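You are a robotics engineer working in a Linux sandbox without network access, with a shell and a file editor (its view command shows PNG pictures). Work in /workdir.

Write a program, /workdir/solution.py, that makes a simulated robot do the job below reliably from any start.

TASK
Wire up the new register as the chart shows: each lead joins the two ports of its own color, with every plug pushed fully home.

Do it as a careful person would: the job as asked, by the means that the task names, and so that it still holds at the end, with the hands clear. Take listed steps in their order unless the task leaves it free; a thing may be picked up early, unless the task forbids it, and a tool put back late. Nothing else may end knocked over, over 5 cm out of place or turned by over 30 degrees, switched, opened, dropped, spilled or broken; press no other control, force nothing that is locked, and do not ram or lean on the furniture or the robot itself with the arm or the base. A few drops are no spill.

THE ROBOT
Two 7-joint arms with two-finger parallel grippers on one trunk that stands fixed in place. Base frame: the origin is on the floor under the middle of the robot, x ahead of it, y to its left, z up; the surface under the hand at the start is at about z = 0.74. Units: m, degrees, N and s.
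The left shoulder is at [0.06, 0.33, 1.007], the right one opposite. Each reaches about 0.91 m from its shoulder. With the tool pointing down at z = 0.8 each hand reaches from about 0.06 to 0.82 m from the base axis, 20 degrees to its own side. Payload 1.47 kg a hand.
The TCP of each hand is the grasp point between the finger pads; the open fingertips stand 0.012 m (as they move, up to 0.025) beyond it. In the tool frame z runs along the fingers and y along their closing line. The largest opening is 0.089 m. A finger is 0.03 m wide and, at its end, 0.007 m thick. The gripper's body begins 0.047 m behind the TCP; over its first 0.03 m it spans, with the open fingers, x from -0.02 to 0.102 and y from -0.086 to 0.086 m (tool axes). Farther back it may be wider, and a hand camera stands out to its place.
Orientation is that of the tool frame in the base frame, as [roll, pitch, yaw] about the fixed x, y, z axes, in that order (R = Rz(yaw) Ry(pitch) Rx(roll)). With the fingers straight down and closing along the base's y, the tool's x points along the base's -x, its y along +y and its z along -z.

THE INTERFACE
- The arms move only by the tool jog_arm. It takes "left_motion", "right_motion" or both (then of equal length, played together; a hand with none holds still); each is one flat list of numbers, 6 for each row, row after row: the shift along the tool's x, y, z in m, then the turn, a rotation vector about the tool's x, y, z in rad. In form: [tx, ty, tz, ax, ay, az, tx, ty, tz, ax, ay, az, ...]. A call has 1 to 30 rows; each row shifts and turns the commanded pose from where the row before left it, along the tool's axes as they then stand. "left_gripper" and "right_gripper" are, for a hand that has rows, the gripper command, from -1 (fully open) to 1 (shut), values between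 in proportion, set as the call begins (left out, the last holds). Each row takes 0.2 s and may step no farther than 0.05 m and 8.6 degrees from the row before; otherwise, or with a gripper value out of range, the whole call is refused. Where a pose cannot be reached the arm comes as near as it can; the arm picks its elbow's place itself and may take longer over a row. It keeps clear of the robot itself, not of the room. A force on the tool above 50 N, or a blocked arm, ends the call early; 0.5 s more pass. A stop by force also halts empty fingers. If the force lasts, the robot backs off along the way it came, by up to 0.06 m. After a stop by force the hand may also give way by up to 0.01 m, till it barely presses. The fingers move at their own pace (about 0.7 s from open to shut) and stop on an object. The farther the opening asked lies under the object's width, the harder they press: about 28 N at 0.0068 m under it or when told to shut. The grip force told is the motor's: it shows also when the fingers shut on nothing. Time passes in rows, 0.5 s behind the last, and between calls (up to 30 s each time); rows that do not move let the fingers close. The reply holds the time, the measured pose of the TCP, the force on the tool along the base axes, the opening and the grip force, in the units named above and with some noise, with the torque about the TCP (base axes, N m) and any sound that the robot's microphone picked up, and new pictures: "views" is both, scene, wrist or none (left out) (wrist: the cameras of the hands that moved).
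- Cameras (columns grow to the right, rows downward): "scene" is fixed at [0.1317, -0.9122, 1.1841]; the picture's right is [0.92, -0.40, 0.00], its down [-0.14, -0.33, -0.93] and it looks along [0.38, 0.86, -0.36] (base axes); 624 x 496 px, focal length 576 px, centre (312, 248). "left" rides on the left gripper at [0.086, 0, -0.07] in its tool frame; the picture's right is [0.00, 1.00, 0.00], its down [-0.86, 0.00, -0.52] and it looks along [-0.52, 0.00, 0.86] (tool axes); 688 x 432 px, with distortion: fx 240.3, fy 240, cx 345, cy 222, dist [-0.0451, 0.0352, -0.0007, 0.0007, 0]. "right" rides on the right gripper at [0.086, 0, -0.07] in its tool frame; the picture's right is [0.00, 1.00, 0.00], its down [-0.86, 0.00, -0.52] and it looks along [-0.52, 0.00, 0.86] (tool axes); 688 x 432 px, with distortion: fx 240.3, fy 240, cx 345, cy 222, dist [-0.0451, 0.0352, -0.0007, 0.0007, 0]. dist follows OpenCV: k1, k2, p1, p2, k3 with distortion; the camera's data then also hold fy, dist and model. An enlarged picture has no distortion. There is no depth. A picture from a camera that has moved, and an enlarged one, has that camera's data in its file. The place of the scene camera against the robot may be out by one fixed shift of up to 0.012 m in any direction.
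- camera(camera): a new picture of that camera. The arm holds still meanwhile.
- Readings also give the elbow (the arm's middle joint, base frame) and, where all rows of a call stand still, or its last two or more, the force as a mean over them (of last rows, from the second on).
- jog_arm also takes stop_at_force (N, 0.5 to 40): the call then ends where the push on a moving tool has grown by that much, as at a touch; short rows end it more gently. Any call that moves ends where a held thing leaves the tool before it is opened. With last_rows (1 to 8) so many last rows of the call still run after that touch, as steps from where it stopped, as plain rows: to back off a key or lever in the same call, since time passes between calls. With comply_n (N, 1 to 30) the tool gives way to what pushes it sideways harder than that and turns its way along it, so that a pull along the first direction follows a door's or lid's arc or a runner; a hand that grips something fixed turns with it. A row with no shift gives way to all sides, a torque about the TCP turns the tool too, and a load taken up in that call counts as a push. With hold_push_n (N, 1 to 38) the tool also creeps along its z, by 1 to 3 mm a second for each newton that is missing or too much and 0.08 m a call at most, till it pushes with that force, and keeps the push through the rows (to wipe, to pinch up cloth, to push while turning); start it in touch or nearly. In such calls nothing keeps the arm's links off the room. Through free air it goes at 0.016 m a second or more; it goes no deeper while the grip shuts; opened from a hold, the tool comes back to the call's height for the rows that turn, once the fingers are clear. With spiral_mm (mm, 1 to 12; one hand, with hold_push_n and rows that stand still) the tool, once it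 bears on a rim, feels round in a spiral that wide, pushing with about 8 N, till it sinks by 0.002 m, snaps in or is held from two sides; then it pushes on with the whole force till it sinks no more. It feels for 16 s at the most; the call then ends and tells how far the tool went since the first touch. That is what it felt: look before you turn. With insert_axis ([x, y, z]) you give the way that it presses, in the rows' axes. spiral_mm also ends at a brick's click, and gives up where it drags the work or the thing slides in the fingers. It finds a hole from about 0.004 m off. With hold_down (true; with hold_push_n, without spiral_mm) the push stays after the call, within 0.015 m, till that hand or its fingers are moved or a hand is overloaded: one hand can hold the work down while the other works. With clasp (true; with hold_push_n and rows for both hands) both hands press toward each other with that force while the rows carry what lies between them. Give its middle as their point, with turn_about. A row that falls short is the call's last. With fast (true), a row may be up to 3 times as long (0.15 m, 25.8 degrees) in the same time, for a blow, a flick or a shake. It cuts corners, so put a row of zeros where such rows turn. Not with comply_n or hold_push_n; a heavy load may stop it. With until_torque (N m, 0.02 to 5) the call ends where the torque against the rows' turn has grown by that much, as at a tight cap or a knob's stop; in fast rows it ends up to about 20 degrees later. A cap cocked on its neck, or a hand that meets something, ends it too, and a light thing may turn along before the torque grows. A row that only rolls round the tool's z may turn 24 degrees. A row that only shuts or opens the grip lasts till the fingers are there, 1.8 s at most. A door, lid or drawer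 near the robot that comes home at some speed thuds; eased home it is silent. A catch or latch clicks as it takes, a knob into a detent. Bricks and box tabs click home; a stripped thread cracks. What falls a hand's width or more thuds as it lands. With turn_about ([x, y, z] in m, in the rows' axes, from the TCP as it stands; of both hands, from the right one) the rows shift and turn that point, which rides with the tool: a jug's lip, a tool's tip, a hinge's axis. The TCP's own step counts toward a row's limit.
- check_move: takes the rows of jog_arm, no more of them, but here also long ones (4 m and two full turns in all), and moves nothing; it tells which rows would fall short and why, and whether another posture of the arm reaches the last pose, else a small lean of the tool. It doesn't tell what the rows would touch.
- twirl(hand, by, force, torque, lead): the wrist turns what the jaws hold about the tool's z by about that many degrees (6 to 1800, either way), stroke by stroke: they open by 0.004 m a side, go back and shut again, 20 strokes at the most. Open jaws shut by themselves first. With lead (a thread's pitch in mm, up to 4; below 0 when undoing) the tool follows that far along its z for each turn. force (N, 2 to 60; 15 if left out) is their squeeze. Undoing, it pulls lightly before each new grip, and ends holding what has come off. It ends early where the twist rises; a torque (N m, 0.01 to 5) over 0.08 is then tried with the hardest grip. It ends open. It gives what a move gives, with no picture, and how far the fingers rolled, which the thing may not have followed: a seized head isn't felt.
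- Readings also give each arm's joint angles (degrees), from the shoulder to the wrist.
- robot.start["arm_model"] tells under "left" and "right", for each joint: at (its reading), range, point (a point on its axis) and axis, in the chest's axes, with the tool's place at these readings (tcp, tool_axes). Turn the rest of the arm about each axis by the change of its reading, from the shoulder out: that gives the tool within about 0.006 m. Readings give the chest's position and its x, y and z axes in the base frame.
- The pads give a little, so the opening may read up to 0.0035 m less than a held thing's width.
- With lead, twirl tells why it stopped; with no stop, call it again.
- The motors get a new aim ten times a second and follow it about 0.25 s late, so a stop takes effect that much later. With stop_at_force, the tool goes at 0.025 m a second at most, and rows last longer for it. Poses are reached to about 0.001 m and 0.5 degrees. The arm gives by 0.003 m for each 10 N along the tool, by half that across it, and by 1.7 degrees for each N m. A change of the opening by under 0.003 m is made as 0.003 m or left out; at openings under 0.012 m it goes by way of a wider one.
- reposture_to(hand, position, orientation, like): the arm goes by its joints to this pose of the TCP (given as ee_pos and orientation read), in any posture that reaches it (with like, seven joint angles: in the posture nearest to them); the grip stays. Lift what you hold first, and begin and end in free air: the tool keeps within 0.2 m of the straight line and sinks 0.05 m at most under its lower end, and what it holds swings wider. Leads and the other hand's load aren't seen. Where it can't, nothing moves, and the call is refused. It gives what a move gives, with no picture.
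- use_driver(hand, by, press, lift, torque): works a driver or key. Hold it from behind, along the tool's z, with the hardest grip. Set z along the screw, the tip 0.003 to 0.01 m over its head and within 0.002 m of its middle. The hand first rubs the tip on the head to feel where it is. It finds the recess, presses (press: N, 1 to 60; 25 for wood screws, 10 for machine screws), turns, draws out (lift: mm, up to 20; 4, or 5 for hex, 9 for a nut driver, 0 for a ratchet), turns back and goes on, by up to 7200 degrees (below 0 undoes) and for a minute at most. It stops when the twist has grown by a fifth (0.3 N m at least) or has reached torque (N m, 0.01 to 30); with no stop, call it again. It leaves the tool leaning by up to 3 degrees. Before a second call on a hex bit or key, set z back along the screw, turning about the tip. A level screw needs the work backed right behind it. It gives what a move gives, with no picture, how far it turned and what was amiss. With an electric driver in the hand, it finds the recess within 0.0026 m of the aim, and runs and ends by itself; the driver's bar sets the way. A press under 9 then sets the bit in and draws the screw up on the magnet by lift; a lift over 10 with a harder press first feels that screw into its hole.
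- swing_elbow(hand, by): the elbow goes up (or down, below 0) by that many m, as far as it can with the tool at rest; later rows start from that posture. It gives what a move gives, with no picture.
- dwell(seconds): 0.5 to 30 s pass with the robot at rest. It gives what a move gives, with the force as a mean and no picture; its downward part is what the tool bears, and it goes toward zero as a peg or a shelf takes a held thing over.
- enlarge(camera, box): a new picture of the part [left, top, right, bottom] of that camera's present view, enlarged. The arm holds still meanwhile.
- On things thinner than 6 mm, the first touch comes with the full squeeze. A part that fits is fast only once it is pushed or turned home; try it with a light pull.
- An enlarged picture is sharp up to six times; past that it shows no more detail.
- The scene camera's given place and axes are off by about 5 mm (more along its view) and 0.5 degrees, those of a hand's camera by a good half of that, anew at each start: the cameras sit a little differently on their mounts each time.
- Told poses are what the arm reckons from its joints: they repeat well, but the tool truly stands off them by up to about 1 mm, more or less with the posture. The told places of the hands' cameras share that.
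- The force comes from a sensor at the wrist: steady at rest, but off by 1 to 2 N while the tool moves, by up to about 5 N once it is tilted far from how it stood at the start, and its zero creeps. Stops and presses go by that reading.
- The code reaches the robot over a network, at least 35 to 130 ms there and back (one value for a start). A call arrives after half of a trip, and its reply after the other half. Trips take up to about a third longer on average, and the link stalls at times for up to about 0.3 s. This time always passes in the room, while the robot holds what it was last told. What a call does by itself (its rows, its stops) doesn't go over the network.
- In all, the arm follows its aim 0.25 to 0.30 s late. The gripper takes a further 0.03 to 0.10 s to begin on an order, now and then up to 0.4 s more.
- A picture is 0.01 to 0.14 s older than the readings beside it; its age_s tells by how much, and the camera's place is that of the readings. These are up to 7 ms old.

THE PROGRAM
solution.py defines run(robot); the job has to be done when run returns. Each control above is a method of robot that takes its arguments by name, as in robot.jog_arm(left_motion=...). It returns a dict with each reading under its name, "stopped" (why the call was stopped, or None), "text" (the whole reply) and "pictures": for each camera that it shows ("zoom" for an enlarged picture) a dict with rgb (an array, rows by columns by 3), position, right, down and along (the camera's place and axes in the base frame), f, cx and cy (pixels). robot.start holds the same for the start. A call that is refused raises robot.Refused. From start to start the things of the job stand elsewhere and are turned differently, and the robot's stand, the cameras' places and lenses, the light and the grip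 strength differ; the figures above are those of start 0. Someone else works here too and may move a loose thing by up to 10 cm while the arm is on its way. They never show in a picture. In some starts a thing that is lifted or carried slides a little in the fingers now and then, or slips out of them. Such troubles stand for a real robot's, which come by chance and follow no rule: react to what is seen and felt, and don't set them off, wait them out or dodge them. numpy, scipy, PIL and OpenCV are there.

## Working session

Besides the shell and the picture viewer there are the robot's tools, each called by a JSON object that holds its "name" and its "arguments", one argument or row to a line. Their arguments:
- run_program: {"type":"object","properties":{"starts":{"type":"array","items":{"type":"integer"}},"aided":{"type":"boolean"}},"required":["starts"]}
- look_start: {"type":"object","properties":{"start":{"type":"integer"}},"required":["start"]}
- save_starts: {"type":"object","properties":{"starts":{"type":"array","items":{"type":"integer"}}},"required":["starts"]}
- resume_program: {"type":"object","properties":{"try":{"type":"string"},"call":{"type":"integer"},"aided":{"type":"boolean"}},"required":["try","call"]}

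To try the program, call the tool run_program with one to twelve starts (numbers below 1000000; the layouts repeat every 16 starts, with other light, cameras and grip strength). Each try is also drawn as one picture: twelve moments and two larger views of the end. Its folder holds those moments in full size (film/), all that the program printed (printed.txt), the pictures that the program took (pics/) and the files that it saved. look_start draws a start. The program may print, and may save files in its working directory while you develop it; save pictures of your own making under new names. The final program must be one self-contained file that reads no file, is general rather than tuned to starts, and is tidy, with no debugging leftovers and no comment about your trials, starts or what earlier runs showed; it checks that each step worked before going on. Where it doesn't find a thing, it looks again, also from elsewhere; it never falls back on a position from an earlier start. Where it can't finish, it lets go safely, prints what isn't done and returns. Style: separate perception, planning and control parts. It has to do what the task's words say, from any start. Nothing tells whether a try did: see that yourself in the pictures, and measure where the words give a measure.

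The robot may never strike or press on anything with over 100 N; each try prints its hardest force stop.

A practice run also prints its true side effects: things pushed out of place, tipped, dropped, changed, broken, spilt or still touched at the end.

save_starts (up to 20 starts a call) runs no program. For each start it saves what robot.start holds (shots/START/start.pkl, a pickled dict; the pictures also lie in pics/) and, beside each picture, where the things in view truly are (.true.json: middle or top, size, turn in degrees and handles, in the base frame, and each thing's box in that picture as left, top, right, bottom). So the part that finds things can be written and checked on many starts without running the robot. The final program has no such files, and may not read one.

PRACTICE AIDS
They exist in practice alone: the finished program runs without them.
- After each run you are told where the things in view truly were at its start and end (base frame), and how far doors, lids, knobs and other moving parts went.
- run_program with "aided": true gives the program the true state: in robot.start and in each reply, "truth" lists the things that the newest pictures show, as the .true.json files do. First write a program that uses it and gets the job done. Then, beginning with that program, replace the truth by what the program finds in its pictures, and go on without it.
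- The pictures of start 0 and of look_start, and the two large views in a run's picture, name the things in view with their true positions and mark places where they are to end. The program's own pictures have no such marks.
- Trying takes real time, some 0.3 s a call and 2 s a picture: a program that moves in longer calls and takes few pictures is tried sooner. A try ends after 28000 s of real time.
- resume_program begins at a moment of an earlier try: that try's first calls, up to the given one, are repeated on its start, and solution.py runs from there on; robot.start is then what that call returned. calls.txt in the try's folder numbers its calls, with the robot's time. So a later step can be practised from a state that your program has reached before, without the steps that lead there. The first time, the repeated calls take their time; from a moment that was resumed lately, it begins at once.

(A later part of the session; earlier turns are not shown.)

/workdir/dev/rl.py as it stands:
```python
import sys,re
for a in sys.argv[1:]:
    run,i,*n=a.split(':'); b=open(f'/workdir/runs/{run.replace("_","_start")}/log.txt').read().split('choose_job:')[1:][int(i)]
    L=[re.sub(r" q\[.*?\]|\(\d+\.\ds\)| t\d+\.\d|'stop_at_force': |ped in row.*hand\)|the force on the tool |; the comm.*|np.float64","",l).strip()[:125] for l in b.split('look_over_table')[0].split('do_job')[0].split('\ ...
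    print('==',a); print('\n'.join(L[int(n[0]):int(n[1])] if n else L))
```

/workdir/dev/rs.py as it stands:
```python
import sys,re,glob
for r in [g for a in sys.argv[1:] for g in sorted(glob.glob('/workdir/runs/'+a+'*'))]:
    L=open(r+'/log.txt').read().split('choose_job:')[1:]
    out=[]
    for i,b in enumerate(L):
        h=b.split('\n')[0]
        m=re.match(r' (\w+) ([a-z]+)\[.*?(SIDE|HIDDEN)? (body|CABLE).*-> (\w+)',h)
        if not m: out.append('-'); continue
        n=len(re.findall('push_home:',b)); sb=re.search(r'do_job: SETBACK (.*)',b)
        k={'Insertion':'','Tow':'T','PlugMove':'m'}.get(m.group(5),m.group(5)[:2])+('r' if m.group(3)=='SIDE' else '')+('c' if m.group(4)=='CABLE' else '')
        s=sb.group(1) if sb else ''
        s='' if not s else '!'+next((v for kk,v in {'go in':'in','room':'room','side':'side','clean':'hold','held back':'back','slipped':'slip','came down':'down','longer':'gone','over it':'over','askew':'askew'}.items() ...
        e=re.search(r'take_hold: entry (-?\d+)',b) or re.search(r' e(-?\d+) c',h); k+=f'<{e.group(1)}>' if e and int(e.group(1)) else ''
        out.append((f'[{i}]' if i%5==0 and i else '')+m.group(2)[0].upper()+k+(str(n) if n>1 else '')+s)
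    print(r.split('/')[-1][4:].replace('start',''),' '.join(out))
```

```bash
cd /workdir; for a in 047_129:6 047_145:6 047_139:7 047_156:14; do python dev/rl.py $a | grep -E "==|measure|held_truth|push_home|take_hold|gripper|stop:" | cut -c1-150; done
```

```text
== 047_129:6
#189 jog2 R [456.9, -200.6, 805.7] [179.9, 5.0, 114.0] F[0.2, -0.2, -0.7] w22.8 {'right_gripper': (0.483)}
#193 jog2 R [448.5, -181.5, 770.7] [179.9, 5.0, 114.1] F[0.3, 0.1, -0.3] w18.0 {'right_gripper': 1.0}
measure_held_plug: [-13.5, 0.1, 0.1] [0.0, 0.4, 0.0]
held_truth: [([0.446, -0.175, 0.746], 90, [0.74, 0.751])]
#195 jog2 R [448.2, -181.5, 770.7] [-180.0, 4.9, 114.1] F[0.0, -0.1, 0.1] w23.2 {'right_gripper': 0.483}
#197 jog2 R [443.0, -169.4, 770.7] [-180.0, 4.9, 114.2] F[0.1, -0.1, 0.0] w18.0 {'right_gripper': 1.0}
measure_held_plug: [-11.3, -0.2, 0.1] [-0.0, 0.2, 0.0]
held_truth: [([0.441, -0.165, 0.746], 90, [0.74, 0.751])]
#199 jog2 R [443.0, -169.4, 770.7] [-180.0, 4.9, 114.2] F[0.2, 0.0, -0.1] w23.2 {'right_gripper': 0.483}
#201 jog2 R [438.6, -159.2, 770.6] [-180.0, 4.9, 114.2] F[0.4, -0.2, 0.0] w18.0 {'right_gripper': 1.0}
take_hold: entry 20 w 0.018 z 0.7706 [-4.8, -0.0, 25.7] [180.0, -5.0, 180.0]
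measure_held_plug: [-10.4, -0.0, 0.1] [-0.0, 0.3, 0.0]
held_truth: [([0.537, -0.036, 0.775], 90, [0.77, 0.781])]
measure_port: [-0.8, 1.9, 0.0] [0.0, 0.0, 0.0] at [601.1, -34.1, 775.7] [0.0, 0.0, -0.1]
#206 jog2 R [494.2, -75.7, 784.5] [-179.9, 5.0, 179.8] F[0.0, 0.3, 0.4] w18.0 {4.0}  stop: changed by as much as was asked
#207 jog1 R [494.3, -75.8, 784.5] [-179.9, 5.0, 179.7] F[-0.1, -0.1, 0.4] w18.0 {4.0}  stop: changed by as much as was asked
#208 jog1 R [494.6, -75.6, 784.5] [-179.9, 5.0, 179.8] F[0.0, -0.1, 0.6] w18.0 {4.0}  stop: changed by as much as was asked
#209 jog1 R [494.7, -75.7, 784.5] [-179.9, 5.0, 179.8] F[0.1, -0.3, 0.6] w18.0 {4.0}  stop: changed by as much as was asked
#210 jog2 R [494.8, -75.5, 784.8] [-179.9, 5.0, 179.7] F[0.5, -0.2, 0.1] w28.0 {'right_gripper': 0.371}
== 047_145:6
#187 jog2 R [461.6, -208.5, 805.4] [-179.9, 5.5, 114.8] F[0.0, 0.9, 0.0] w22.8 {'right_gripper': (0.483)}
#191 jog2 R [449.0, -182.3, 770.9] [180.0, 5.0, 115.2] F[0.3, 1.2, 0.2] w18.0 {'right_gripper': 1.0}
measure_held_plug: [-12.0, 0.1, 0.0] [-0.0, 0.1, -0.0]
held_truth: [([0.446, -0.176, 0.746], 90, [0.74, 0.751])]
#193 jog2 R [449.0, -182.4, 770.9] [180.0, 5.0, 115.2] F[0.1, 1.2, -0.1] w23.1 {'right_gripper': 0.483}
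#195 jog2 R [444.2, -170.9, 769.9] [180.0, 5.0, 115.2] F[0.0, 1.1, 0.1] w18.0 {'right_gripper': 1.0}
measure_held_plug: [-9.1, -0.1, 0.1] [0.0, -0.4, -0.0]
held_truth: [([0.442, -0.166, 0.746], 90, [0.74, 0.751])]
#197 jog2 R [444.2, -171.0, 769.9] [180.0, 5.0, 115.2] F[-0.1, 1.0, 0.0] w23.1 {'right_gripper': 0.483}
#199 jog2 R [440.3, -163.3, 770.3] [180.0, 5.0, 115.2] F[-0.3, 0.8, 0.0] w18.0 {'right_gripper': 1.0}
take_hold: entry 30 w 0.018 z 0.7703 [-4.0, 0.0, 25.8] [-180.0, -5.0, -180.0]
measure_held_plug: [-9.7, 0.3, 0.5] [-0.0, -1.8, 0.0]
held_truth: [([0.537, -0.034, 0.776], 93, [0.769, 0.783])]
measure_port: [-0.2, 0.4, 0.0] [0.0, 0.0, 0.0] at [599.8, -34.0, 775.7] [0.0, 0.0, 0.2]
#204 jog2 R [493.6, -74.4, 784.9] [179.9, 4.9, 179.7] F[-0.1, 1.0, 0.5] w18.0 {4.0}  stop: changed by as much as was asked
#205 jog1 R [494.1, -74.5, 784.7] [179.9, 5.0, 179.7] F[-0.1, 1.2, -0.3] w18.0 {4.0}  stop: changed by as much as was asked
#206 jog1 R [494.1, -74.9, 784.5] [179.9, 5.0, 179.7] F[-0.2, 0.8, 0.2] w18.0 {4.0}  stop: changed by as much as was asked
#207 jog1 R [493.8, -74.8, 784.4] [179.9, 5.0, 179.8] F[0.0, 0.7, -0.4] w18.0 {4.0}  stop: changed by as much as was asked
#208 jog2 R [493.7, -74.8, 784.4] [179.9, 5.0, 179.8] F[0.0, 0.8, -0.3] w27.9 {'right_gripper': 0.371}
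== 047_139:7
#205 jog3 R [454.0, -103.5, 805.5] [-179.6, 4.6, 72.5] F[0.5, 0.3, 0.1] w22.8 {'right_gripper': (0.483)}
#209 jog2 R [466.3, -65.1, 771.0] [-179.5, 4.8, 72.5] F[0.6, 0.1, 0.4] w18.4 {'right_gripper': 1.0}
measure_held_plug: [0.5, 0.4, 1.3] [0.0, 5.0, -0.0]
held_truth: [([0.464, -0.07, 0.748], 84, [0.739, 0.756])]
take_hold: entry 40 w 0.0184 z 0.771 [-4.8, 0.0, 26.0] [-180.0, -5.0, -180.0]
measure_held_plug: [-6.1, -0.2, 1.6] [-0.0, 6.4, -0.0]
held_truth: [([0.493, 0.016, 0.774], 88, [0.767, 0.781])]
measure_port: [0.5, -0.1, 0.0] [0.0, 0.0, 0.0] at [550.3, 15.6, 775.7] [0.0, 0.0, -0.0]
#237 jog1 R [529.9, 13.1, 806.4] [179.5, 12.9, 179.3] F[-0.3, 0.1, 0.0] w0.0   stop: the held thing left the tool
push_home: False blue tip [8.8, -2.8, 6.7]
measure_held_plug: [1.9, 0.1, 1.2] [0.0, -4.6, -0.0]
held_truth: [([0.536, -0.018, 0.75], 85, [0.741, 0.759])]
measure_port: [3.7, 0.5, 0.0] [0.0, 0.0, 0.0] at [554.0, 16.0, 775.7] [0.0, 0.0, -0.0]
push_home: False blue tip [13.0, -1.7, 2.3]
#259 jog2 R [495.9, 15.1, 801.2] [-179.7, 0.1, 179.8] F[0.8, 0.2, 0.3] w28.1 {'right_gripper': 0.371}
== 047_156:14
#436 jog3 R [343.1, -94.1, 804.7] [179.9, 0.2, 20.5] F[-0.5, 0.0, -0.4] w26.5 {'right_gripper': (0.416)}
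#440 jog2 R [397.4, -73.1, 769.3] [-179.7, 0.0, 20.0] F[-0.6, 0.0, -0.5] w11.1 {'right_gripper': 1.0}
take_hold: entry -60 w 0.0111 z 0.7693 [-21.0, 0.0, 20.5] [180.0, 0.0, 0.0]
#443 jog30 L [409.6, -61.8, 883.2] [-141.7, 10.3, -172.0] F[-0.2, 0.6, -0.3] w32.7 {'left_gripper': (0.258)}
#444 jog1 L [407.6, -73.9, 887.7] [-134.2, 9.2, -170.7] F[-0.2, 0.4, -0.1] w32.7 {'left_gripper': (0.258)}
#446 jog2 L [421.4, -107.8, 854.5] [-134.2, 9.1, -170.3] F[-0.6, 1.2, 0.1] w18.1 {'left_gripper': 1.0}
#447 jog2 R [460.2, -135.5, 855.5] [-135.0, 0.0, 0.3] F[-0.2, 0.2, -2.4] w20.8 {'right_gripper': 0.533}
#450 jog2 L [421.2, -108.1, 854.7] [-134.2, 9.1, -170.4] F[-0.2, 0.4, -0.1] w18.1 {'left_gripper': 1.0}
measure_held_plug: [10.3, -0.4, 1.7] [-0.0, -6.5, 0.0]
held_truth: [([0.506, -0.121, 0.776], 90, [0.77, 0.781])]
measure_port: [1.8, -1.5, 0.0] [0.0, 0.0, 0.0] at [551.3, -122.6, 775.7] [0.0, 0.0, -0.1]
push_home: False green tip [0.9, 1.1, 2.6]
measure_held_plug: [10.0, -1.3, 0.4] [0.0, -1.4, 0.0]
held_truth: [([0.497, -0.121, 0.774], 85, [0.766, 0.781])]
measure_port: [-0.1, -0.1, 0.0] [0.0, 0.0, 0.0] at [551.2, -122.7, 775.7] [0.0, 0.0, -0.1]
push_home: True green tip [7.7, -0.6, 0.0]
#485 jog2 L [507.0, -119.8, 796.5] [-179.6, 12.5, -179.6] F[0.1, 0.3, 0.2] w28.1 {'left_gripper': 0.369}
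```

```bash
cd /workdir; ls -d runs/0[2-4]* | wc -l; grep -l "left the tool" runs/0[2-4]*/log.txt | wc -l; python dev/rs.py 02 03 04 2>/dev/null | grep -o -E "[A-Za-z<>0-9-]*![a-z]+" | sed -E 's/<-?[0-9]+>//; s/^[A-Z]//; s/[0-9]//' | sort | uniq -c | sort -rn | awk '{printf "%s %s; ", $1, $2}'; echo; awk 'length>120{print FILENAME": "FNR": "length}' src/*.py
```

```text
115
6
68 mc!down; 48 !in; 46 !side; 34 mc!room; 33 !hold; 29 mc!back; 27 !gone; 15 T!side; 14 !down; 13 !back; 12 T!back; 11 mc!gone; 11 !room; 10 T!down; 6 T!hold; 3 T!room; 2 mc!hold; 2 m!gone; 2 T!in; 2 T!gone; 2 Lic!slip; 2 Lic!down; 2 Lic!back; 2 Har!back; 2 !slip; 1 mrc!gone; 1 T!slip; 1 Har!hold; 1 Hac!down; 
src/00_head.py: 146: 128
src/30_plugs.py: 88: 123
src/30_plugs.py: 144: 123
src/30_plugs.py: 262: 122
src/40_plan.py: 246: 126
src/40_plan.py: 251: 122
src/40_plan.py: 256: 124
src/40_plan.py: 524: 129
src/40_plan.py: 623: 129
src/40_plan.py: 660: 133
src/50_control.py: 178: 121
src/50_control.py: 233: 122
```

```bash
cd /workdir && ls && wc -l src/*.py && cat src/00_head.py
```

```text
dev
old
pics
runs
shots
solution.py
src
start0
  200 src/00_head.py
  143 src/10_camera.py
  143 src/20_ports.py
  378 src/30_plugs.py
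  699 src/40_plan.py
  505 src/50_control.py
 2068 total
"""Wires up the register: each lead is plugged into the two ports of its own colour.

The hand cameras are first calibrated on the robot's own fingertips and the row of ports is
surveyed. Then, plug by plug: look at the table, choose a plug, a port and a hand, pick the plug
up from above, line it up with the port in one enlarged picture and push it in till it snaps.
A plug that is covered, out of reach or badly turned is first moved to a better place.

Frames: a plug's x runs toward its tip, from the middle of its body; a port's x runs into the
device, from the middle of the hole; z is up in both. Units are m, degrees and N.
"""

import functools
import heapq
import itertools
from collections import Counter
from dataclasses import dataclass, field, replace

import cv2
import numpy as np
from scipy import ndimage
from scipy.spatial.transform import Rotation

# ----------------------------------------------------------------------------
# The things of the job and the hand
# ----------------------------------------------------------------------------


@dataclass(frozen=True)
class Shape:
    """A kind of plug: its body's section, its metal tip's length and the rim of its port."""
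    width: float
    height: float
    tip: float
    rim: tuple
    is_round: bool = False


FLAT = Shape(0.018, 0.011, 0.009, (0.0146, 0.0071))
SQUARE = Shape(0.017, 0.014, 0.013, (0.0142, 0.0104))
BARREL = Shape(0.013, 0.013, 0.0095, (0.0066, 0.0066), is_round=True)
SHAPES = {"red": FLAT, "green": FLAT, "blue": FLAT, "orange": SQUARE, "yellow": SQUARE, "white": BARREL}
HUES = {"red": (-20, 12), "orange": (12, 35), "yellow": (35, 70), "green": (95, 175), "blue": (195, 255)}

HALF_BODY = 0.016           # half the length of a plug's body
BODY_ROUNDING = 0.002
COLLAR = 0.010              # the strain relief behind the body
CABLE = 0.004               # diameter
LEAD_LENGTH = 0.47
PATCH = (0.034, 0.026)      # the coloured field round a port

TABLE_Z = 0.74
PORT_Z = TABLE_Z + 0.0357
TABLE_DEPTH = 0.31          # from the devices' fronts to the table's edge
TABLE_HALF_LENGTH = 0.65
DEVICE_STEPS = ((0.0, 0.106), (0.032, 0.17), (0.12, 0.35))  # how far back the devices get how high

SIDES = ("left", "right")
OUTWARD = {"left": 1, "right": -1}
FULL_OPENING = 0.089
FINGER_END = 0.025          # beyond the TCP, with the fingers nearly shut
FINGER_HALF_WIDTH = 0.015
FINGER_THICKNESS = 0.008
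SHOULDERS = {side: np.array([0.06, 0.33 * OUTWARD[side], 1.007]) for side in SIDES}
CAMERA_PLACE = np.array([0.086, 0.0, -0.07])
X, Y, Z = np.eye(3)

# ----------------------------------------------------------------------------
# Geometry
# ----------------------------------------------------------------------------


def other_side(side):
    return SIDES[1 - SIDES.index(side)]


def unit(vector):
    return np.asarray(vector, float) / np.linalg.norm(vector)


def turn(axis, degrees):
    return Rotation.from_euler(axis, degrees, degrees=True).as_matrix()


def wrap(degrees):
    return (degrees + 180) % 360 - 180


def azimuth(vector):
    return np.degrees(np.arctan2(vector[..., 1], vector[..., 0]))


def ramp(values, low, high):
    return np.clip((values - low) / (high - low), 0, 1)


def grid(xs, ys, z=0.0):
    """The points of a grid, shaped (len(xs), len(ys), 3)."""
    x, y = np.meshgrid(xs, ys, indexing="ij")
    return np.stack([x, y, np.full(x.shape, float(z))], -1)


@dataclass
class Pose:
    p: np.ndarray
    R: np.ndarray = field(default_factory=lambda: np.eye(3))

    def apply(self, points):
        return np.asarray(points, float) @ self.R.T + self.p

    def local(self, points):
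        return (np.asarray(points, float) - self.p) @ self.R

    def __matmul__(self, other):
        return Pose(self.apply(other.p), self.R @ other.R)

    def inverse(self):
        return Pose(-self.p @ self.R, self.R.T)

    def moved(self, shift):
        return Pose(self.p + shift, self.R)

    def ahead(self, distance):
        return self.moved(distance * self.R[:, 0])

    def at_height(self, z):
        return self.moved((z - self.p[2]) * Z)

    def turn_to(self, other):
        """The rotation vector, in this pose's axes, that leads to the other's orientation."""
        return Rotation.from_matrix(self.R.T @ other.R).as_rotvec()

    def gap_to(self, other):
        """Distance and angle to another pose."""
        return np.linalg.norm(other.p - self.p), np.degrees(np.linalg.norm(self.turn_to(other)))

    def turned(self, degrees, pivot=None):
        """This pose, turned about the vertical through itself or through a pivot."""
        R = turn("z", degrees)
        return Pose(self.p if pivot is None else pivot + R @ (self.p - pivot), R @ self.R)

    def rolled(self, degrees):
        return Pose(self.p, self.R @ turn("x", degrees))

    def toward(self, other, share):
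        """The pose this share of the way to another."""
        return Pose(self.p + share * (other.p - self.p), self.R @ Rotation.from_rotvec(share * self.turn_to(other)).as_matrix())

    @property
    def yaw(self):
        return azimuth(self.R[:, 0])


def subdivide(path, step, angle):
    """The path with poses put in between, none farther from the last than this step and angle."""
    poses = [path[0]]
    for start, end in zip(path, path[1:]):
        distance, degrees = start.gap_to(end)
        count = int(max(1, np.ceil(distance / step), np.ceil(degrees / angle)))
        poses += [start.toward(end, number / count) for number in range(1, count + 1)]
    return poses


@dataclass(eq=False)
class Port:
    colour: str
    pose: Pose
    filled: bool = False

    @property
    def seat(self):
        """The pose of a plug that is fully home."""
        return self.pose.ahead(-HALF_BODY)


@dataclass(eq=False)
class Plug:
    """A plug that lies on the table. `cable` follows its cable from the collar on, as far as it shows.

    Of a hidden plug only the cable shows, and its pose is a guess.
    """
    colour: str
    pose: Pose
    on_side: bool = False
    table: "TableMap" = None
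    cable: np.ndarray = None
    is_hidden: bool = False

    @property
    def section(self):
        """Width and height as it lies."""
        shape = SHAPES[self.colour]
        return (shape.height, shape.width) if self.on_side else (shape.width, shape.height)


class Setback(Exception):
    """A step did not work; the plug is laid down and the table is looked at anew."""


class LiesOtherwise(Setback):
    """The fingers feel that a plug lies on its side where it was taken to lie flat, or the other way round."""
```

```bash
cd /workdir && cat -n src/50_control.py
```

```text
     1	
     2	
     3	# ----------------------------------------------------------------------------
     4	# Control: the arms
     5	# ----------------------------------------------------------------------------
     6	
     7	def rows_along(path):
     8	    return [np.r_[start.local(end.p), start.turn_to(end)] for start, end in zip(path, path[1:])]
     9	
    10	
    11	def motions(rows):
    12	    """The arguments for these rows of each hand, filled up to one length."""
    13	    count = max(map(len, rows.values()))
    14	    return {f"{side}_motion": np.vstack([*own, np.zeros((count - len(own), 6))]).ravel().tolist()
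    15	            for side, own in rows.items()}
    16	
    17	
    18	class Arms:
    19	    """Both arms, with the latest readings."""
    20	
    21	    def __init__(self, robot):
    22	        self.robot, self.readings = robot, robot.start
    23	        self.arm = {side: Arm(self, side) for side in SIDES}
    24	
    25	    def jog(self, rows, opening=None, **options):
    26	        """Plays rows, given by side. Returns whether they all ran."""
    27	        grippers = {f"{side}_gripper": max(1 - 2 * gap / FULL_OPENING, -1) for side, gap in (opening or {}).items()}
    28	        for first in range(0, max(map(len, rows.values())), 30):
    29	            part = {side: own[first:first + 30] for side, own in rows.items()}
    30	            self.readings = self.robot.jog_arm(**motions(part), **grippers, **options)
    31	            if self.readings["stopped"]:
    32	                return False
    33	        return True
    34	
    35	    def follow(self, paths, opening=None, pace=1.0, **options):
    36	        rows = {side: rows_along(subdivide([self.arm[side].pose, *path], 0.046 * pace, 8.2 * pace))
    37	                for side, path in paths.items()}
    38	        return self.jog(rows, opening, **options)
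    39	
    40	    def can_follow(self, paths):
    41	        rows = {side: rows_along([self.arm[side].pose, *path]) for side, path in paths.items()}
    42	        try:
    43	            return "fall short" not in self.robot.check_move(**motions(rows))["text"]
    44	        except self.robot.Refused:
    45	            return False
    46	
    47	
    48	class Arm:
    49	    """One arm, with its gripper and its camera."""
    50	
    51	    def __init__(self, arms, side):
    52	        self.arms, self.side = arms, side
    53	        self.lens, self.lens_pose = View(arms.readings["pictures"][side]), self.pose
    54	        self.mount, self.gains = np.zeros(4), np.ones(3)
    55	        self.wrist_sense = np.sign(arms.readings["arm_model"][side]["axis"][-1][2])
    56	        self.easy_posture = None
    57	
    58	    def read(self, name):
    59	        return np.array(self.arms.readings[f"{self.side}_{name}"], float)
    60	
    61	    @property
    62	    def pose(self):
    63	        return Pose(self.read("ee_pos"), turn("xyz", self.read("orientation")))
    64	
    65	    @property
    66	    def force(self):
    67	        return self.read("wrist_force")
    68	
    69	    @property
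    70	    def width(self):
    71	        return float(self.read("gripper_width"))
    72	
    73	    @property
    74	    def heard_snap(self):
    75	        return "snap" in self.arms.readings.get("heard", "")
    76	
    77	    @property
    78	    def unwinding(self):
    79	        """The turn about the vertical that brings the wrist to the middle of its range."""
    80	        return -self.wrist_sense * self.read("joint angles")[-1]
    81	
    82	    def follow(self, path, opening=None, **options):
    83	        return self.arms.follow({self.side: path}, None if opening is None else {self.side: opening}, **options)
    84	
    85	    def feel_along(self, path, force):
    86	        """Follows a path till a force of this size stops the hand and stays. Returns whether it got to the end."""
    87	        rest, width = self.force, self.width
    88	        poses = subdivide([self.pose, *path], 0.045, 8)[1:]
    89	        for _ in range(4):
    90	            if self.follow(poses, stop_at_force=force):
    91	                return True
    92	            gaps = [np.dot(self.pose.gap_to(pose), (1, 0.002)) for pose in poses]
    93	            if np.linalg.norm(self.force - rest) > 0.5 * force or self.width < width - 0.002 or gaps[-1] < 0.0025:
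    94	                break
    95	            poses = poses[min(np.argmin(gaps) + 1, len(poses) - 1):]
    96	        return False
    97	
    98	    def nudge(self, shift, rotation=np.zeros(3), **options):
    99	        """Moves the arm's aim by one small step, given in the base's axes."""
   100	        R = self.pose.R
   101	        return self.arms.jog({self.side: [np.r_[shift @ R, rotation @ R]]}, **options)
   102	
   103	    def set_opening(self, opening):
   104	        self.arms.jog({self.side: [np.zeros(6)] * 2}, {self.side: opening})
   105	
   106	    def view(self, picture):
   107	        return View(picture, self.mount, self.gains)
   108	
   109	    def picture(self):
   110	        return self.arms.robot.camera(camera=self.side)["pictures"][self.side]
   111	
   112	    def enlarged(self, points):
   113	        """An enlarged picture that takes in these points."""
   114	        pixels = self.lens.project(self.lens_pose.apply(self.pose.local(points.reshape(-1, 3))))
   115	        pixels = np.clip(pixels, 0, self.lens.rgb.shape[1::-1])
   116	        box = np.r_[np.floor(pixels.min(0)), np.ceil(pixels.max(0))].astype(int).tolist()
   117	        return self.arms.robot.enlarge(camera=self.side, box=box)["pictures"]["zoom"]
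   118	
   119	
   120	# ----------------------------------------------------------------------------
   121	# Control: looking
   122	# ----------------------------------------------------------------------------
   123	
   124	GOOD_FIT = 0.85
   125	WIDE_OPEN = {side: FULL_OPENING for side in SIDES}
   126	OVERVIEWS = ((0.0, 0.0), (-0.05, -0.10), (0.02, 0.12), (-0.09, 0.04))  # shifts of the cameras: ahead and outward
   127	
   128	
   129	def calibrate(arms):
   130	    """Finds each camera's colour cast and true mount from its open fingers, seen against the table."""
   131	    round_the_fingertips = [(0.045, 0.07, 0.03), (0.045, -0.07, 0.03), (-0.025, 0.06, 0.0), (-0.025, -0.06, 0.0)]
   132	    best_fit = dict.fromkeys(SIDES, 0.0)
   133	    for x, y in ((0.30, 0.22), (0.24, 0.12), (0.26, 0.32), (0.22, 0.40)):
   134	        arms.follow({side: [camera_pose((x, y * OUTWARD[side], TABLE_Z + 0.34), 0, -12)] for side in SIDES}, WIDE_OPEN)
   135	        for side, arm in arms.arm.items():
   136	            if best_fit[side] < GOOD_FIT:
   137	                picture = arm.enlarged(arm.pose.apply(round_the_fingertips))
   138	                mount, fit = camera_mount(picture, arm.pose, arm.width)
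   139	                if fit > best_fit[side]:
   140	                    best_fit[side], arm.mount, arm.gains = fit, mount, colour_gains(picture)
   141	        if min(best_fit.values()) >= GOOD_FIT:
   142	            return
   143	
   144	
   145	def survey(arms):
   146	    """Looks at the devices' fronts from more and more places till all ports are found. Returns them and their row."""
   147	    views, found = [], None
   148	    for x, left, right in ((0.30, 0.22, -0.32), (0.36, 0.05, -0.48), (0.36, 0.36, -0.14), (0.26, 0.14, -0.24)):
   149	        places = {"left": (x, left, TABLE_Z + 0.31), "right": (x, right, TABLE_Z + 0.31)}
   150	        arms.follow({side: [camera_pose(place, 0, 20)] for side, place in places.items()})
   151	        views += [arm.view(arm.picture()) for arm in arms.arm.values()]
   152	        found = find_ports(views)
   153	        if found and len(found[0]) == 2 * len(SHAPES):
   154	            break
   155	    return found
   156	
   157	
   158	def look_over_table(arms, row, ports, shift):
   159	    """Brings both hands to their overviews, in their usual postures, and maps the table."""
   160	    def path(arm):
   161	        drawn_back = in_lane(row, arm.pose.at_height(max(arm.pose.p[2], TABLE_Z + 0.13)), 0.14)
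   162	        return [drawn_back, *swing(drawn_back, goals[arm.side], arm.unwinding)]
   163	
   164	    goals = {side: overview_pose(row, side, shift) for side in SIDES}
   165	    if not arms.follow({side: path(arm) for side, arm in arms.arm.items()}, WIDE_OPEN):
   166	        for arm in arms.arm.values():
   167	            get_clear(arm, row)
   168	        arms.follow({side: path(arm) for side, arm in arms.arm.items()}, WIDE_OPEN)
   169	    for side, arm in arms.arm.items():
   170	        joints = arm.read("joint angles")
   171	        distance, degrees = arm.pose.gap_to(goals[side])
   172	        if arm.easy_posture is None:
   173	            arm.easy_posture = joints
   174	        if distance > 0.02 or degrees > 8 or np.abs(joints - arm.easy_posture).max() > 30:
   175	            orientation = Rotation.from_matrix(goals[side].R).as_euler("xyz", degrees=True)
   176	            try:
   177	                arms.readings = arms.robot.reposture_to(hand=side, position=goals[side].p.tolist(),
   178	                                                        orientation=orientation.tolist(), like=arm.easy_posture.tolist())
   179	            except arms.robot.Refused:
   180	                arm.follow([goals[side]])
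   181	    return map_table([arm.view(arm.picture()) for arm in arms.arm.values()], row, ports)
   182	
   183	
   184	def take_stock(arms, row, ports, overview):
   185	    """Maps the table. A port whose plug shows neither in this overview nor in the next counts as empty again."""
   186	    tables = look_over_table(arms, row, ports, OVERVIEWS[overview])
   187	    doubtful = [port for port in ports if port.filled and not holds_plug(tables, port)]
   188	    if not doubtful:
   189	        return tables
   190	    tables = look_over_table(arms, row, ports, OVERVIEWS[(overview + 1) % len(OVERVIEWS)])
   191	    for port in doubtful:
   192	        port.filled = holds_plug(tables, port)
   193	    return look_over_table(arms, row, ports, OVERVIEWS[overview])
   194	
   195	
   196	def look_at_grip(arm, row, ports, job):
   197	    """The job, with its plug and its grip as the hand that hovers over them sees them."""
   198	    plug, grip = job.plug, job.grip
   199	    table = TableMap(arm.view(arm.enlarged(grip.spot.apply(grid((-0.075, 0.10), (-0.05, 0.05))))), row, ports)
   200	    if grip.is_on_cable:
   201	        shift = piece_shift(table, plug.colour, grip.piece)
   202	        if shift is not None:
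   203	            return replace(job, plug=replace(plug, table=table), start=job.start.moved(shift),
   204	                           grip=replace(grip, spot=grip.spot.moved(shift), piece=grip.piece + shift))
   205	    else:
   206	        for seen in sorted(find_plugs([table], plug.colour, 2), key=lambda seen: seen.pose.gap_to(plug.pose)):
   207	            if np.all(np.less(seen.pose.gap_to(plug.pose), (0.02, 25))):
   208	                start = seen.pose.at_height(TABLE_Z + plug.section[1] / 2)
   209	                return replace(job, plug=replace(seen, on_side=plug.on_side), start=start,
   210	                               grip=replace(grip, spot=start @ job.start.inverse() @ grip.spot))
   211	    raise Setback("it is no longer where it lay")
   212	
   213	
   214	def home_in(arm, row, ports, job):
   215	    """Looks and shifts till the hand is right over the grip, and checks that the fingers have room."""
   216	    for _ in range(3):
   217	        aim, job = job.grip.spot, look_at_grip(arm, row, ports, job)
   218	        grip, in_the_way = best_entry(row.ahead(0.003), job.plug, job.grip)
   219	        if abs(aim.local(grip.spot.p)[1]) > 0.007 and has_room(row, grip):
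   220	            arm.follow([grip.tool.moved(HOVER * Z)])
   221	            continue
   222	        if in_the_way > min(2 + 1.5 * grip.cost, BLOCKED - 1):
   223	            break
   224	        if not grip.is_on_cable and is_hemmed_in(job.plug, grip):
   225	            grip.rise, grip.spare = max(grip.rise, CABLE + 0.0005), 0.005 if isinstance(job, Insertion) else grip.spare
   226	        return replace(job, grip=grip)
   227	    raise Setback("there is no room for the fingers")
   228	
   229	
   230	def look_at_held_plug(arm, colour, held, *places):
   231	    """A view of the plug in the fingers and of these places, and the plug's pose in the tool's frame or None."""
   232	    expected = arm.pose @ held
   233	    view = arm.view(arm.enlarged(np.vstack([expected.ahead(-0.003).apply(body_corners((0.02, 0.014), -0.009)), *places])))
   234	    plug = measure_held_plug(view, colour, expected)
   235	    return view, plug and arm.pose.inverse() @ plug
   236	
   237	
   238	def look_at_port(arm, port, held):
   239	    """Measures the port, if need be from beside where it was expected. Returns the held plug as seen, or None."""
   240	    for across in (0, 0.01, -0.01):
   241	        guess = replace(port, pose=port.pose.moved(across * port.pose.R[:, 1]))
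   242	        if across:
   243	            arm.feel_along([guess.seat.ahead(-STAND_OFF) @ held.inverse()], TOUCH)
   244	        view, seen = look_at_held_plug(arm, port.colour, held, guess.pose.p + 0.02 * Z)
   245	        pose = measure_port(view, guess, SHAPES[port.colour].width)
   246	        if pose:
   247	            port.pose = pose
   248	            break
   249	    return seen
   250	
   251	
   252	# ----------------------------------------------------------------------------
   253	# Control: picking up, laying down and plugging in
   254	# ----------------------------------------------------------------------------
   255	
   256	TOUCH = 4.0             # ends a descent
   257	SNAG = 6.0              # ends a carry
   258	TUG = 12.0              # ends a tow
   259	RIM_PUSH = 15.0         # a plug that has not begun to slide in by then stands on the rim
   260	HARDEST_PUSH = 40.0
   261	AIMS = 0.001 * np.array([(0, 1.2), (0, 3), (0, -1.5), (1.3, 1.2), (-1.3, 1.2), (0, -4)])  # across and up
   262	GIVE = np.array([0.0004, 0.00025, 0.00025])  # of the arm, in m per N: along a push and across it
   263	
   264	
   265	def hover(arms, row, job):
   266	    """Brings the hand over the grip, while the other hand makes way."""
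   267	    arm, idle = arms.arm[job.side], other_side(job.side)
   268	    path = job.approach_path(row, arm.pose)
   269	    arms.follow({job.side: path, idle: [parking_pose(idle)]}, {job.side: job.grip.opening})
   270	    if arm.pose.gap_to(path[-1])[0] > 0.01:
   271	        raise Setback("the hand did not get over it")
   272	
   273	
   274	def reach_down(arm, grip):
   275	    """Brings the open fingers down to either side of what they are to grip."""
   276	    over_cables = replace(grip, rise=max(grip.rise, CABLE + 0.0005)).tool
   277	    landing = over_cables.moved(grip.slide)
   278	    arm.follow([landing.at_height(arm.pose.p[2]), landing.moved(0.035 * Z)], grip.opening)
   279	    if grip.entry and not (arm.feel_along([landing], TOUCH) and arm.feel_along([over_cables], SNAG)):
   280	        raise Setback("the fingers were held back")
   281	    if not arm.feel_along([grip.tool], TOUCH) and not grip.is_on_cable:
   282	        arm.nudge(0.0005 * Z)
   283	    rise = arm.pose.p[2] - replace(grip, rise=0).tool.p[2]
   284	    if rise > 0.002 + (0 if grip.is_on_cable else max(grip.rise, CABLE)):
   285	        raise Setback("a finger came down on something")
   286	
   287	
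   288	def shut_on(arm, job):
   289	    """Shuts the fingers and checks by their width what they hold."""
   290	    arm.set_opening(0)
   291	    shape, is_exact = SHAPES[job.plug.colour], isinstance(job, (Insertion, Handover))
   292	    if is_exact and not shape.is_round and abs(arm.width - job.plug.section[1]) < 0.001:
   293	        raise LiesOtherwise("the plug lies flat" if job.plug.on_side else "the plug lies on its side")
   294	    if job.grip.is_on_cable:
   295	        is_held = 0.001 < arm.width < CABLE + 0.002
   296	    elif is_exact:
   297	        is_held = abs(arm.width - job.grip.width) < (0.001 if job.plug.on_side else 0.0006)
   298	    else:
   299	        is_held = arm.width > shape.height - 0.002
   300	    if not is_held:
   301	        raise Setback("the fingers did not get a clean hold")
   302	
   303	
   304	def take_hold(arm, job):
   305	    """Grips, and grips again if a plug stands out too little to go home. Returns its pose in the tool's frame."""
   306	    reach_down(arm, job.grip)
   307	    shut_on(arm, job)
   308	    if not isinstance(job, Insertion):
   309	        return job.held
   310	    held = Pose((arm.pose.inverse() @ job.gripped).p * (1, 0, 1), job.held.R)
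   311	    for _ in range(2):
   312	        _, seen = look_at_held_plug(arm, job.plug.colour, held)
   313	        if not seen or protrusion(seen) > 0.002:
   314	            break
   315	        arm.set_opening(arm.width + 0.005)
   316	        arm.feel_along([arm.pose.moved((protrusion(seen) - protrusion(held)) * job.gripped.R[:, 0])], SNAG)
   317	        shut_on(arm, job)
   318	    return held
   319	
   320	
   321	def carry(arm, row, job, held):
   322	    width, start, end = arm.width, arm.pose, job.end_pose(held)
   323	    if arm.feel_along(job.lifting_path(start), SNAG):
   324	        arm.feel_along(job.carrying_path(row, arm.pose, end), TUG if isinstance(job, Tow) else SNAG)
   325	    if arm.width < width - 0.002:
   326	        raise Setback("it slipped out of the fingers")
   327	    if arm.pose.gap_to(end)[0] > 0.01:
   328	        raise Setback("it was held back on the way")
   329	
   330	
   331	def lay_down(arm, shift):
   332	    """Moves what the hand holds aside by this shift and lowers it to the table."""
   333	    arm.feel_along([arm.pose.at_height(max(arm.pose.p[2], TABLE_Z + FINGER_END + HOVER)).moved(shift)], SNAG)
   334	    arm.feel_along([resting_on_table(arm.pose, arm.width + SPARE_OPENING, 0.005)], TOUCH)
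   335	
   336	
   337	def let_go(arm):
   338	    """Opens the fingers, a little for a plug and more for a cable, and draws them straight off."""
   339	    arm.set_opening(max(arm.width + SPARE_OPENING, 0.028 * (arm.width < 2 * CABLE)))
   340	    arm.feel_along([backed_off(arm.pose, 0.035)], 2 * SNAG)
   341	
   342	
   343	def get_clear(arm, row):
   344	    """Rises till no cable can hang on a finger unfelt. One that does is given slack and stripped off on the table."""
   345	    for _ in range(4):
   346	        low, rest = in_lane(row, arm.pose), arm.force
   347	        if arm.feel_along([low, low.at_height(TABLE_Z + 0.28)], TOUCH):
   348	            return
   349	        pull = unit((arm.force - rest) * (1, 1, 0) + 1e-6 * row.R[:, 0])
   350	        low = resting_on_table(in_lane(row, low.moved(0.04 * pull)), arm.width, 0.002)
   351	        arm.feel_along([low], 2 * SNAG)
   352	        arm.set_opening(0.05 if arm.width < 0.04 else 0.015)
   353	
   354	
   355	def withdraw(arm):
   356	    """Lets go of a plug that the other hand holds too, and makes way."""
   357	    let_go(arm)
   358	    clear = backed_off(arm.pose, 0.1)
   359	    arm.follow([clear, *swing(clear, parking_pose(arm.side), arm.unwinding)])
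   360	
   361	
   362	def hand_over(giver, taker, job, held):
   363	    """The giver lets go only if the taker's fingers have shut on the plug."""
   364	    *approach, tool = job.taking_path(taker.pose, giver.pose @ held)
   365	    if taker.follow(approach, job.onward.grip.opening):
   366	        taker.feel_along([tool], TOUCH)
   367	    if taker.pose.gap_to(tool)[0] < 0.003:
   368	        taker.set_opening(0)
   369	    if abs(taker.width - job.onward.grip.width) > 0.003:
   370	        withdraw(taker)
   371	        raise Setback("the other hand did not get hold of it")
   372	    withdraw(giver)
   373	
   374	
   375	def tip_in_port(arm, port, held):
   376	    """Where the held plug's tip is, in the port's frame, and the turn that would line the plug up."""
   377	    plug = arm.pose @ held
   378	    tip = port.pose.local(plug.ahead(HALF_BODY + SHAPES[port.colour].tip).p)
   379	    return tip, plug.R @ plug.turn_to(port.pose)
   380	
   381	
   382	def line_up(arm, port, held):
   383	    """Brings the tip to just before the hole in ever shorter steps, each of which takes out the last one's miss."""
   384	    for gap in (0.007, 0.003):
   385	        arm.follow([port.seat.ahead(-SHAPES[port.colour].tip - gap) @ held.inverse()], stop_at_force=TOUCH)
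   386	
   387	
   388	def push_home(arm, port, held):
   389	    """Pushes step by step, giving way sideways. Returns whether the plug snapped in."""
   390	    rest, touched = arm.force, None
   391	    for _ in range(45):
   392	        tip, rotation = tip_in_port(arm, port, held)
   393	        force = (arm.force - rest) @ port.pose.R
   394	        if touched is None and -force[0] > 2.5:
   395	            touched = tip[0]
   396	        if -force[0] > HARDEST_PUSH or -force[0] > RIM_PUSH and tip[0] < touched + 0.001:
   397	            break
   398	        if tip[0] - (touched or 0) > SHAPES[port.colour].tip + 0.005:
   399	            break
   400	        step = -0.7 * tip if touched is None else 0.00012 * force
   401	        step[0] = 0.0015 if touched is None else 0.002
   402	        arm.nudge(port.pose.R @ step, 0.5 * rotation)
   403	        if arm.heard_snap:
   404	            arm.nudge(0.002 * port.pose.R[:, 0])
   405	            unload(arm, rest)
   406	            return True
   407	    unload(arm, rest)
   408	    return False
   409	
   410	
   411	def unload(arm, rest):
   412	    """Takes the arm's aim back till the hand hardly presses."""
   413	    for _ in range(4):
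   414	        force = arm.force - rest
   415	        if np.linalg.norm(force) < 4:
   416	            return
   417	        arm.nudge(GIVE * force)
   418	
   419	
   420	def plug_in(arm, port, as_gripped):
   421	    """Tries one aim after the other, as long as the plug lies straight in the fingers and stands out of them."""
   422	    for across, up in AIMS:
   423	        seen = look_at_port(arm, port, as_gripped)
   424	        held, aim = seen or as_gripped, replace(port, pose=port.pose @ Pose(np.array([0, across, up])))
   425	        if protrusion(held) < -0.002:
   426	            break
   427	        line_up(arm, aim, held)
   428	        if push_home(arm, aim, held):
   429	            port.filled = True
   430	            return
   431	        has_turned = tip_in_port(arm, aim, held)[0][0] > SHAPES[port.colour].tip + 0.001
   432	        arm.follow([port.seat.ahead(-STAND_OFF) @ held.inverse()])
   433	        if has_turned or not seen:
   434	            break
   435	    raise Setback("the plug did not go in")
   436	
   437	
   438	def do_job(arms, row, ports, tables, job):
   439	    arm = arms.arm[job.side]
   440	    hover(arms, row, job)
   441	    job = home_in(arm, row, ports, job)
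   442	    try:
   443	        held = take_hold(arm, job)
   444	    except (Setback, arms.robot.Refused):
   445	        let_go(arm)
   446	        raise
   447	    try:
   448	        carry(arm, row, job, held)
   449	        if isinstance(job, Handover):
   450	            hand_over(arm, arms.arm[job.onward.side], job, held)
   451	            arm, job, held = arms.arm[job.onward.side], job.onward, job.onward.held
   452	            shut_on(arm, job)
   453	            carry(arm, row, job, held)
   454	        if isinstance(job, Insertion):
   455	            plug_in(arm, job.port, held)
   456	    except (Setback, arms.robot.Refused):
   457	        if arm.width > 0.001:
   458	            lay_down(arm, shift_to_free_place(row, tables, job.plug.colour, arm.pose @ held))
   459	        let_go(arm)
   460	        get_clear(arm, row)
   461	        raise
   462	    let_go(arm)
   463	    if job.grip.is_on_cable:
   464	        get_clear(arm, row)
   465	
   466	
   467	# ----------------------------------------------------------------------------
   468	# The whole job
   469	# ----------------------------------------------------------------------------
   470	
   471	MOST_ROUNDS = 45
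   472	
   473	
   474	def wire_up(arms, row, ports):
   475	    """Plugs in lead after lead, till the pictures show a plug in every port or nothing more can be done."""
   476	    def is_possible(job):
   477	        return arms.can_follow(job.paths(row, {side: arm.pose for side, arm in arms.arm.items()}))
   478	
   479	    planner, fruitless = Planner(row, ports, is_possible), 0
   480	    for _ in range(MOST_ROUNDS):
   481	        tables = take_stock(arms, row, ports, fruitless)
   482	        if all(port.filled for port in ports):
   483	            return
   484	        job = planner.choose(loose_plugs(tables, ports), tables)
   485	        fruitless = 0 if job else fruitless + 1
   486	        if fruitless == len(OVERVIEWS):
   487	            return
   488	        if job:
   489	            try:
   490	                do_job(arms, row, ports, tables, job)
   491	                planner.note(job, None)
   492	            except (Setback, arms.robot.Refused) as setback:
   493	                print(f"{job.plug.colour} lead: {setback}; looking again.")
   494	                planner.note(job, setback)
   495	
   496	
   497	def run(robot):
   498	    arms = Arms(robot)
   499	    calibrate(arms)
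   500	    ports, row = survey(arms) or ([], None)
   501	    ports = [port for port in ports if mate_of(port, ports)]
   502	    if ports:
   503	        wire_up(arms, row, ports)
   504	    undone = [colour for colour in SHAPES if sum(port.filled for port in ports if port.colour == colour) < 2]
   505	    print(f"Not done: the {', '.join(undone)} lead(s)." if undone else "All leads are plugged in.")
```

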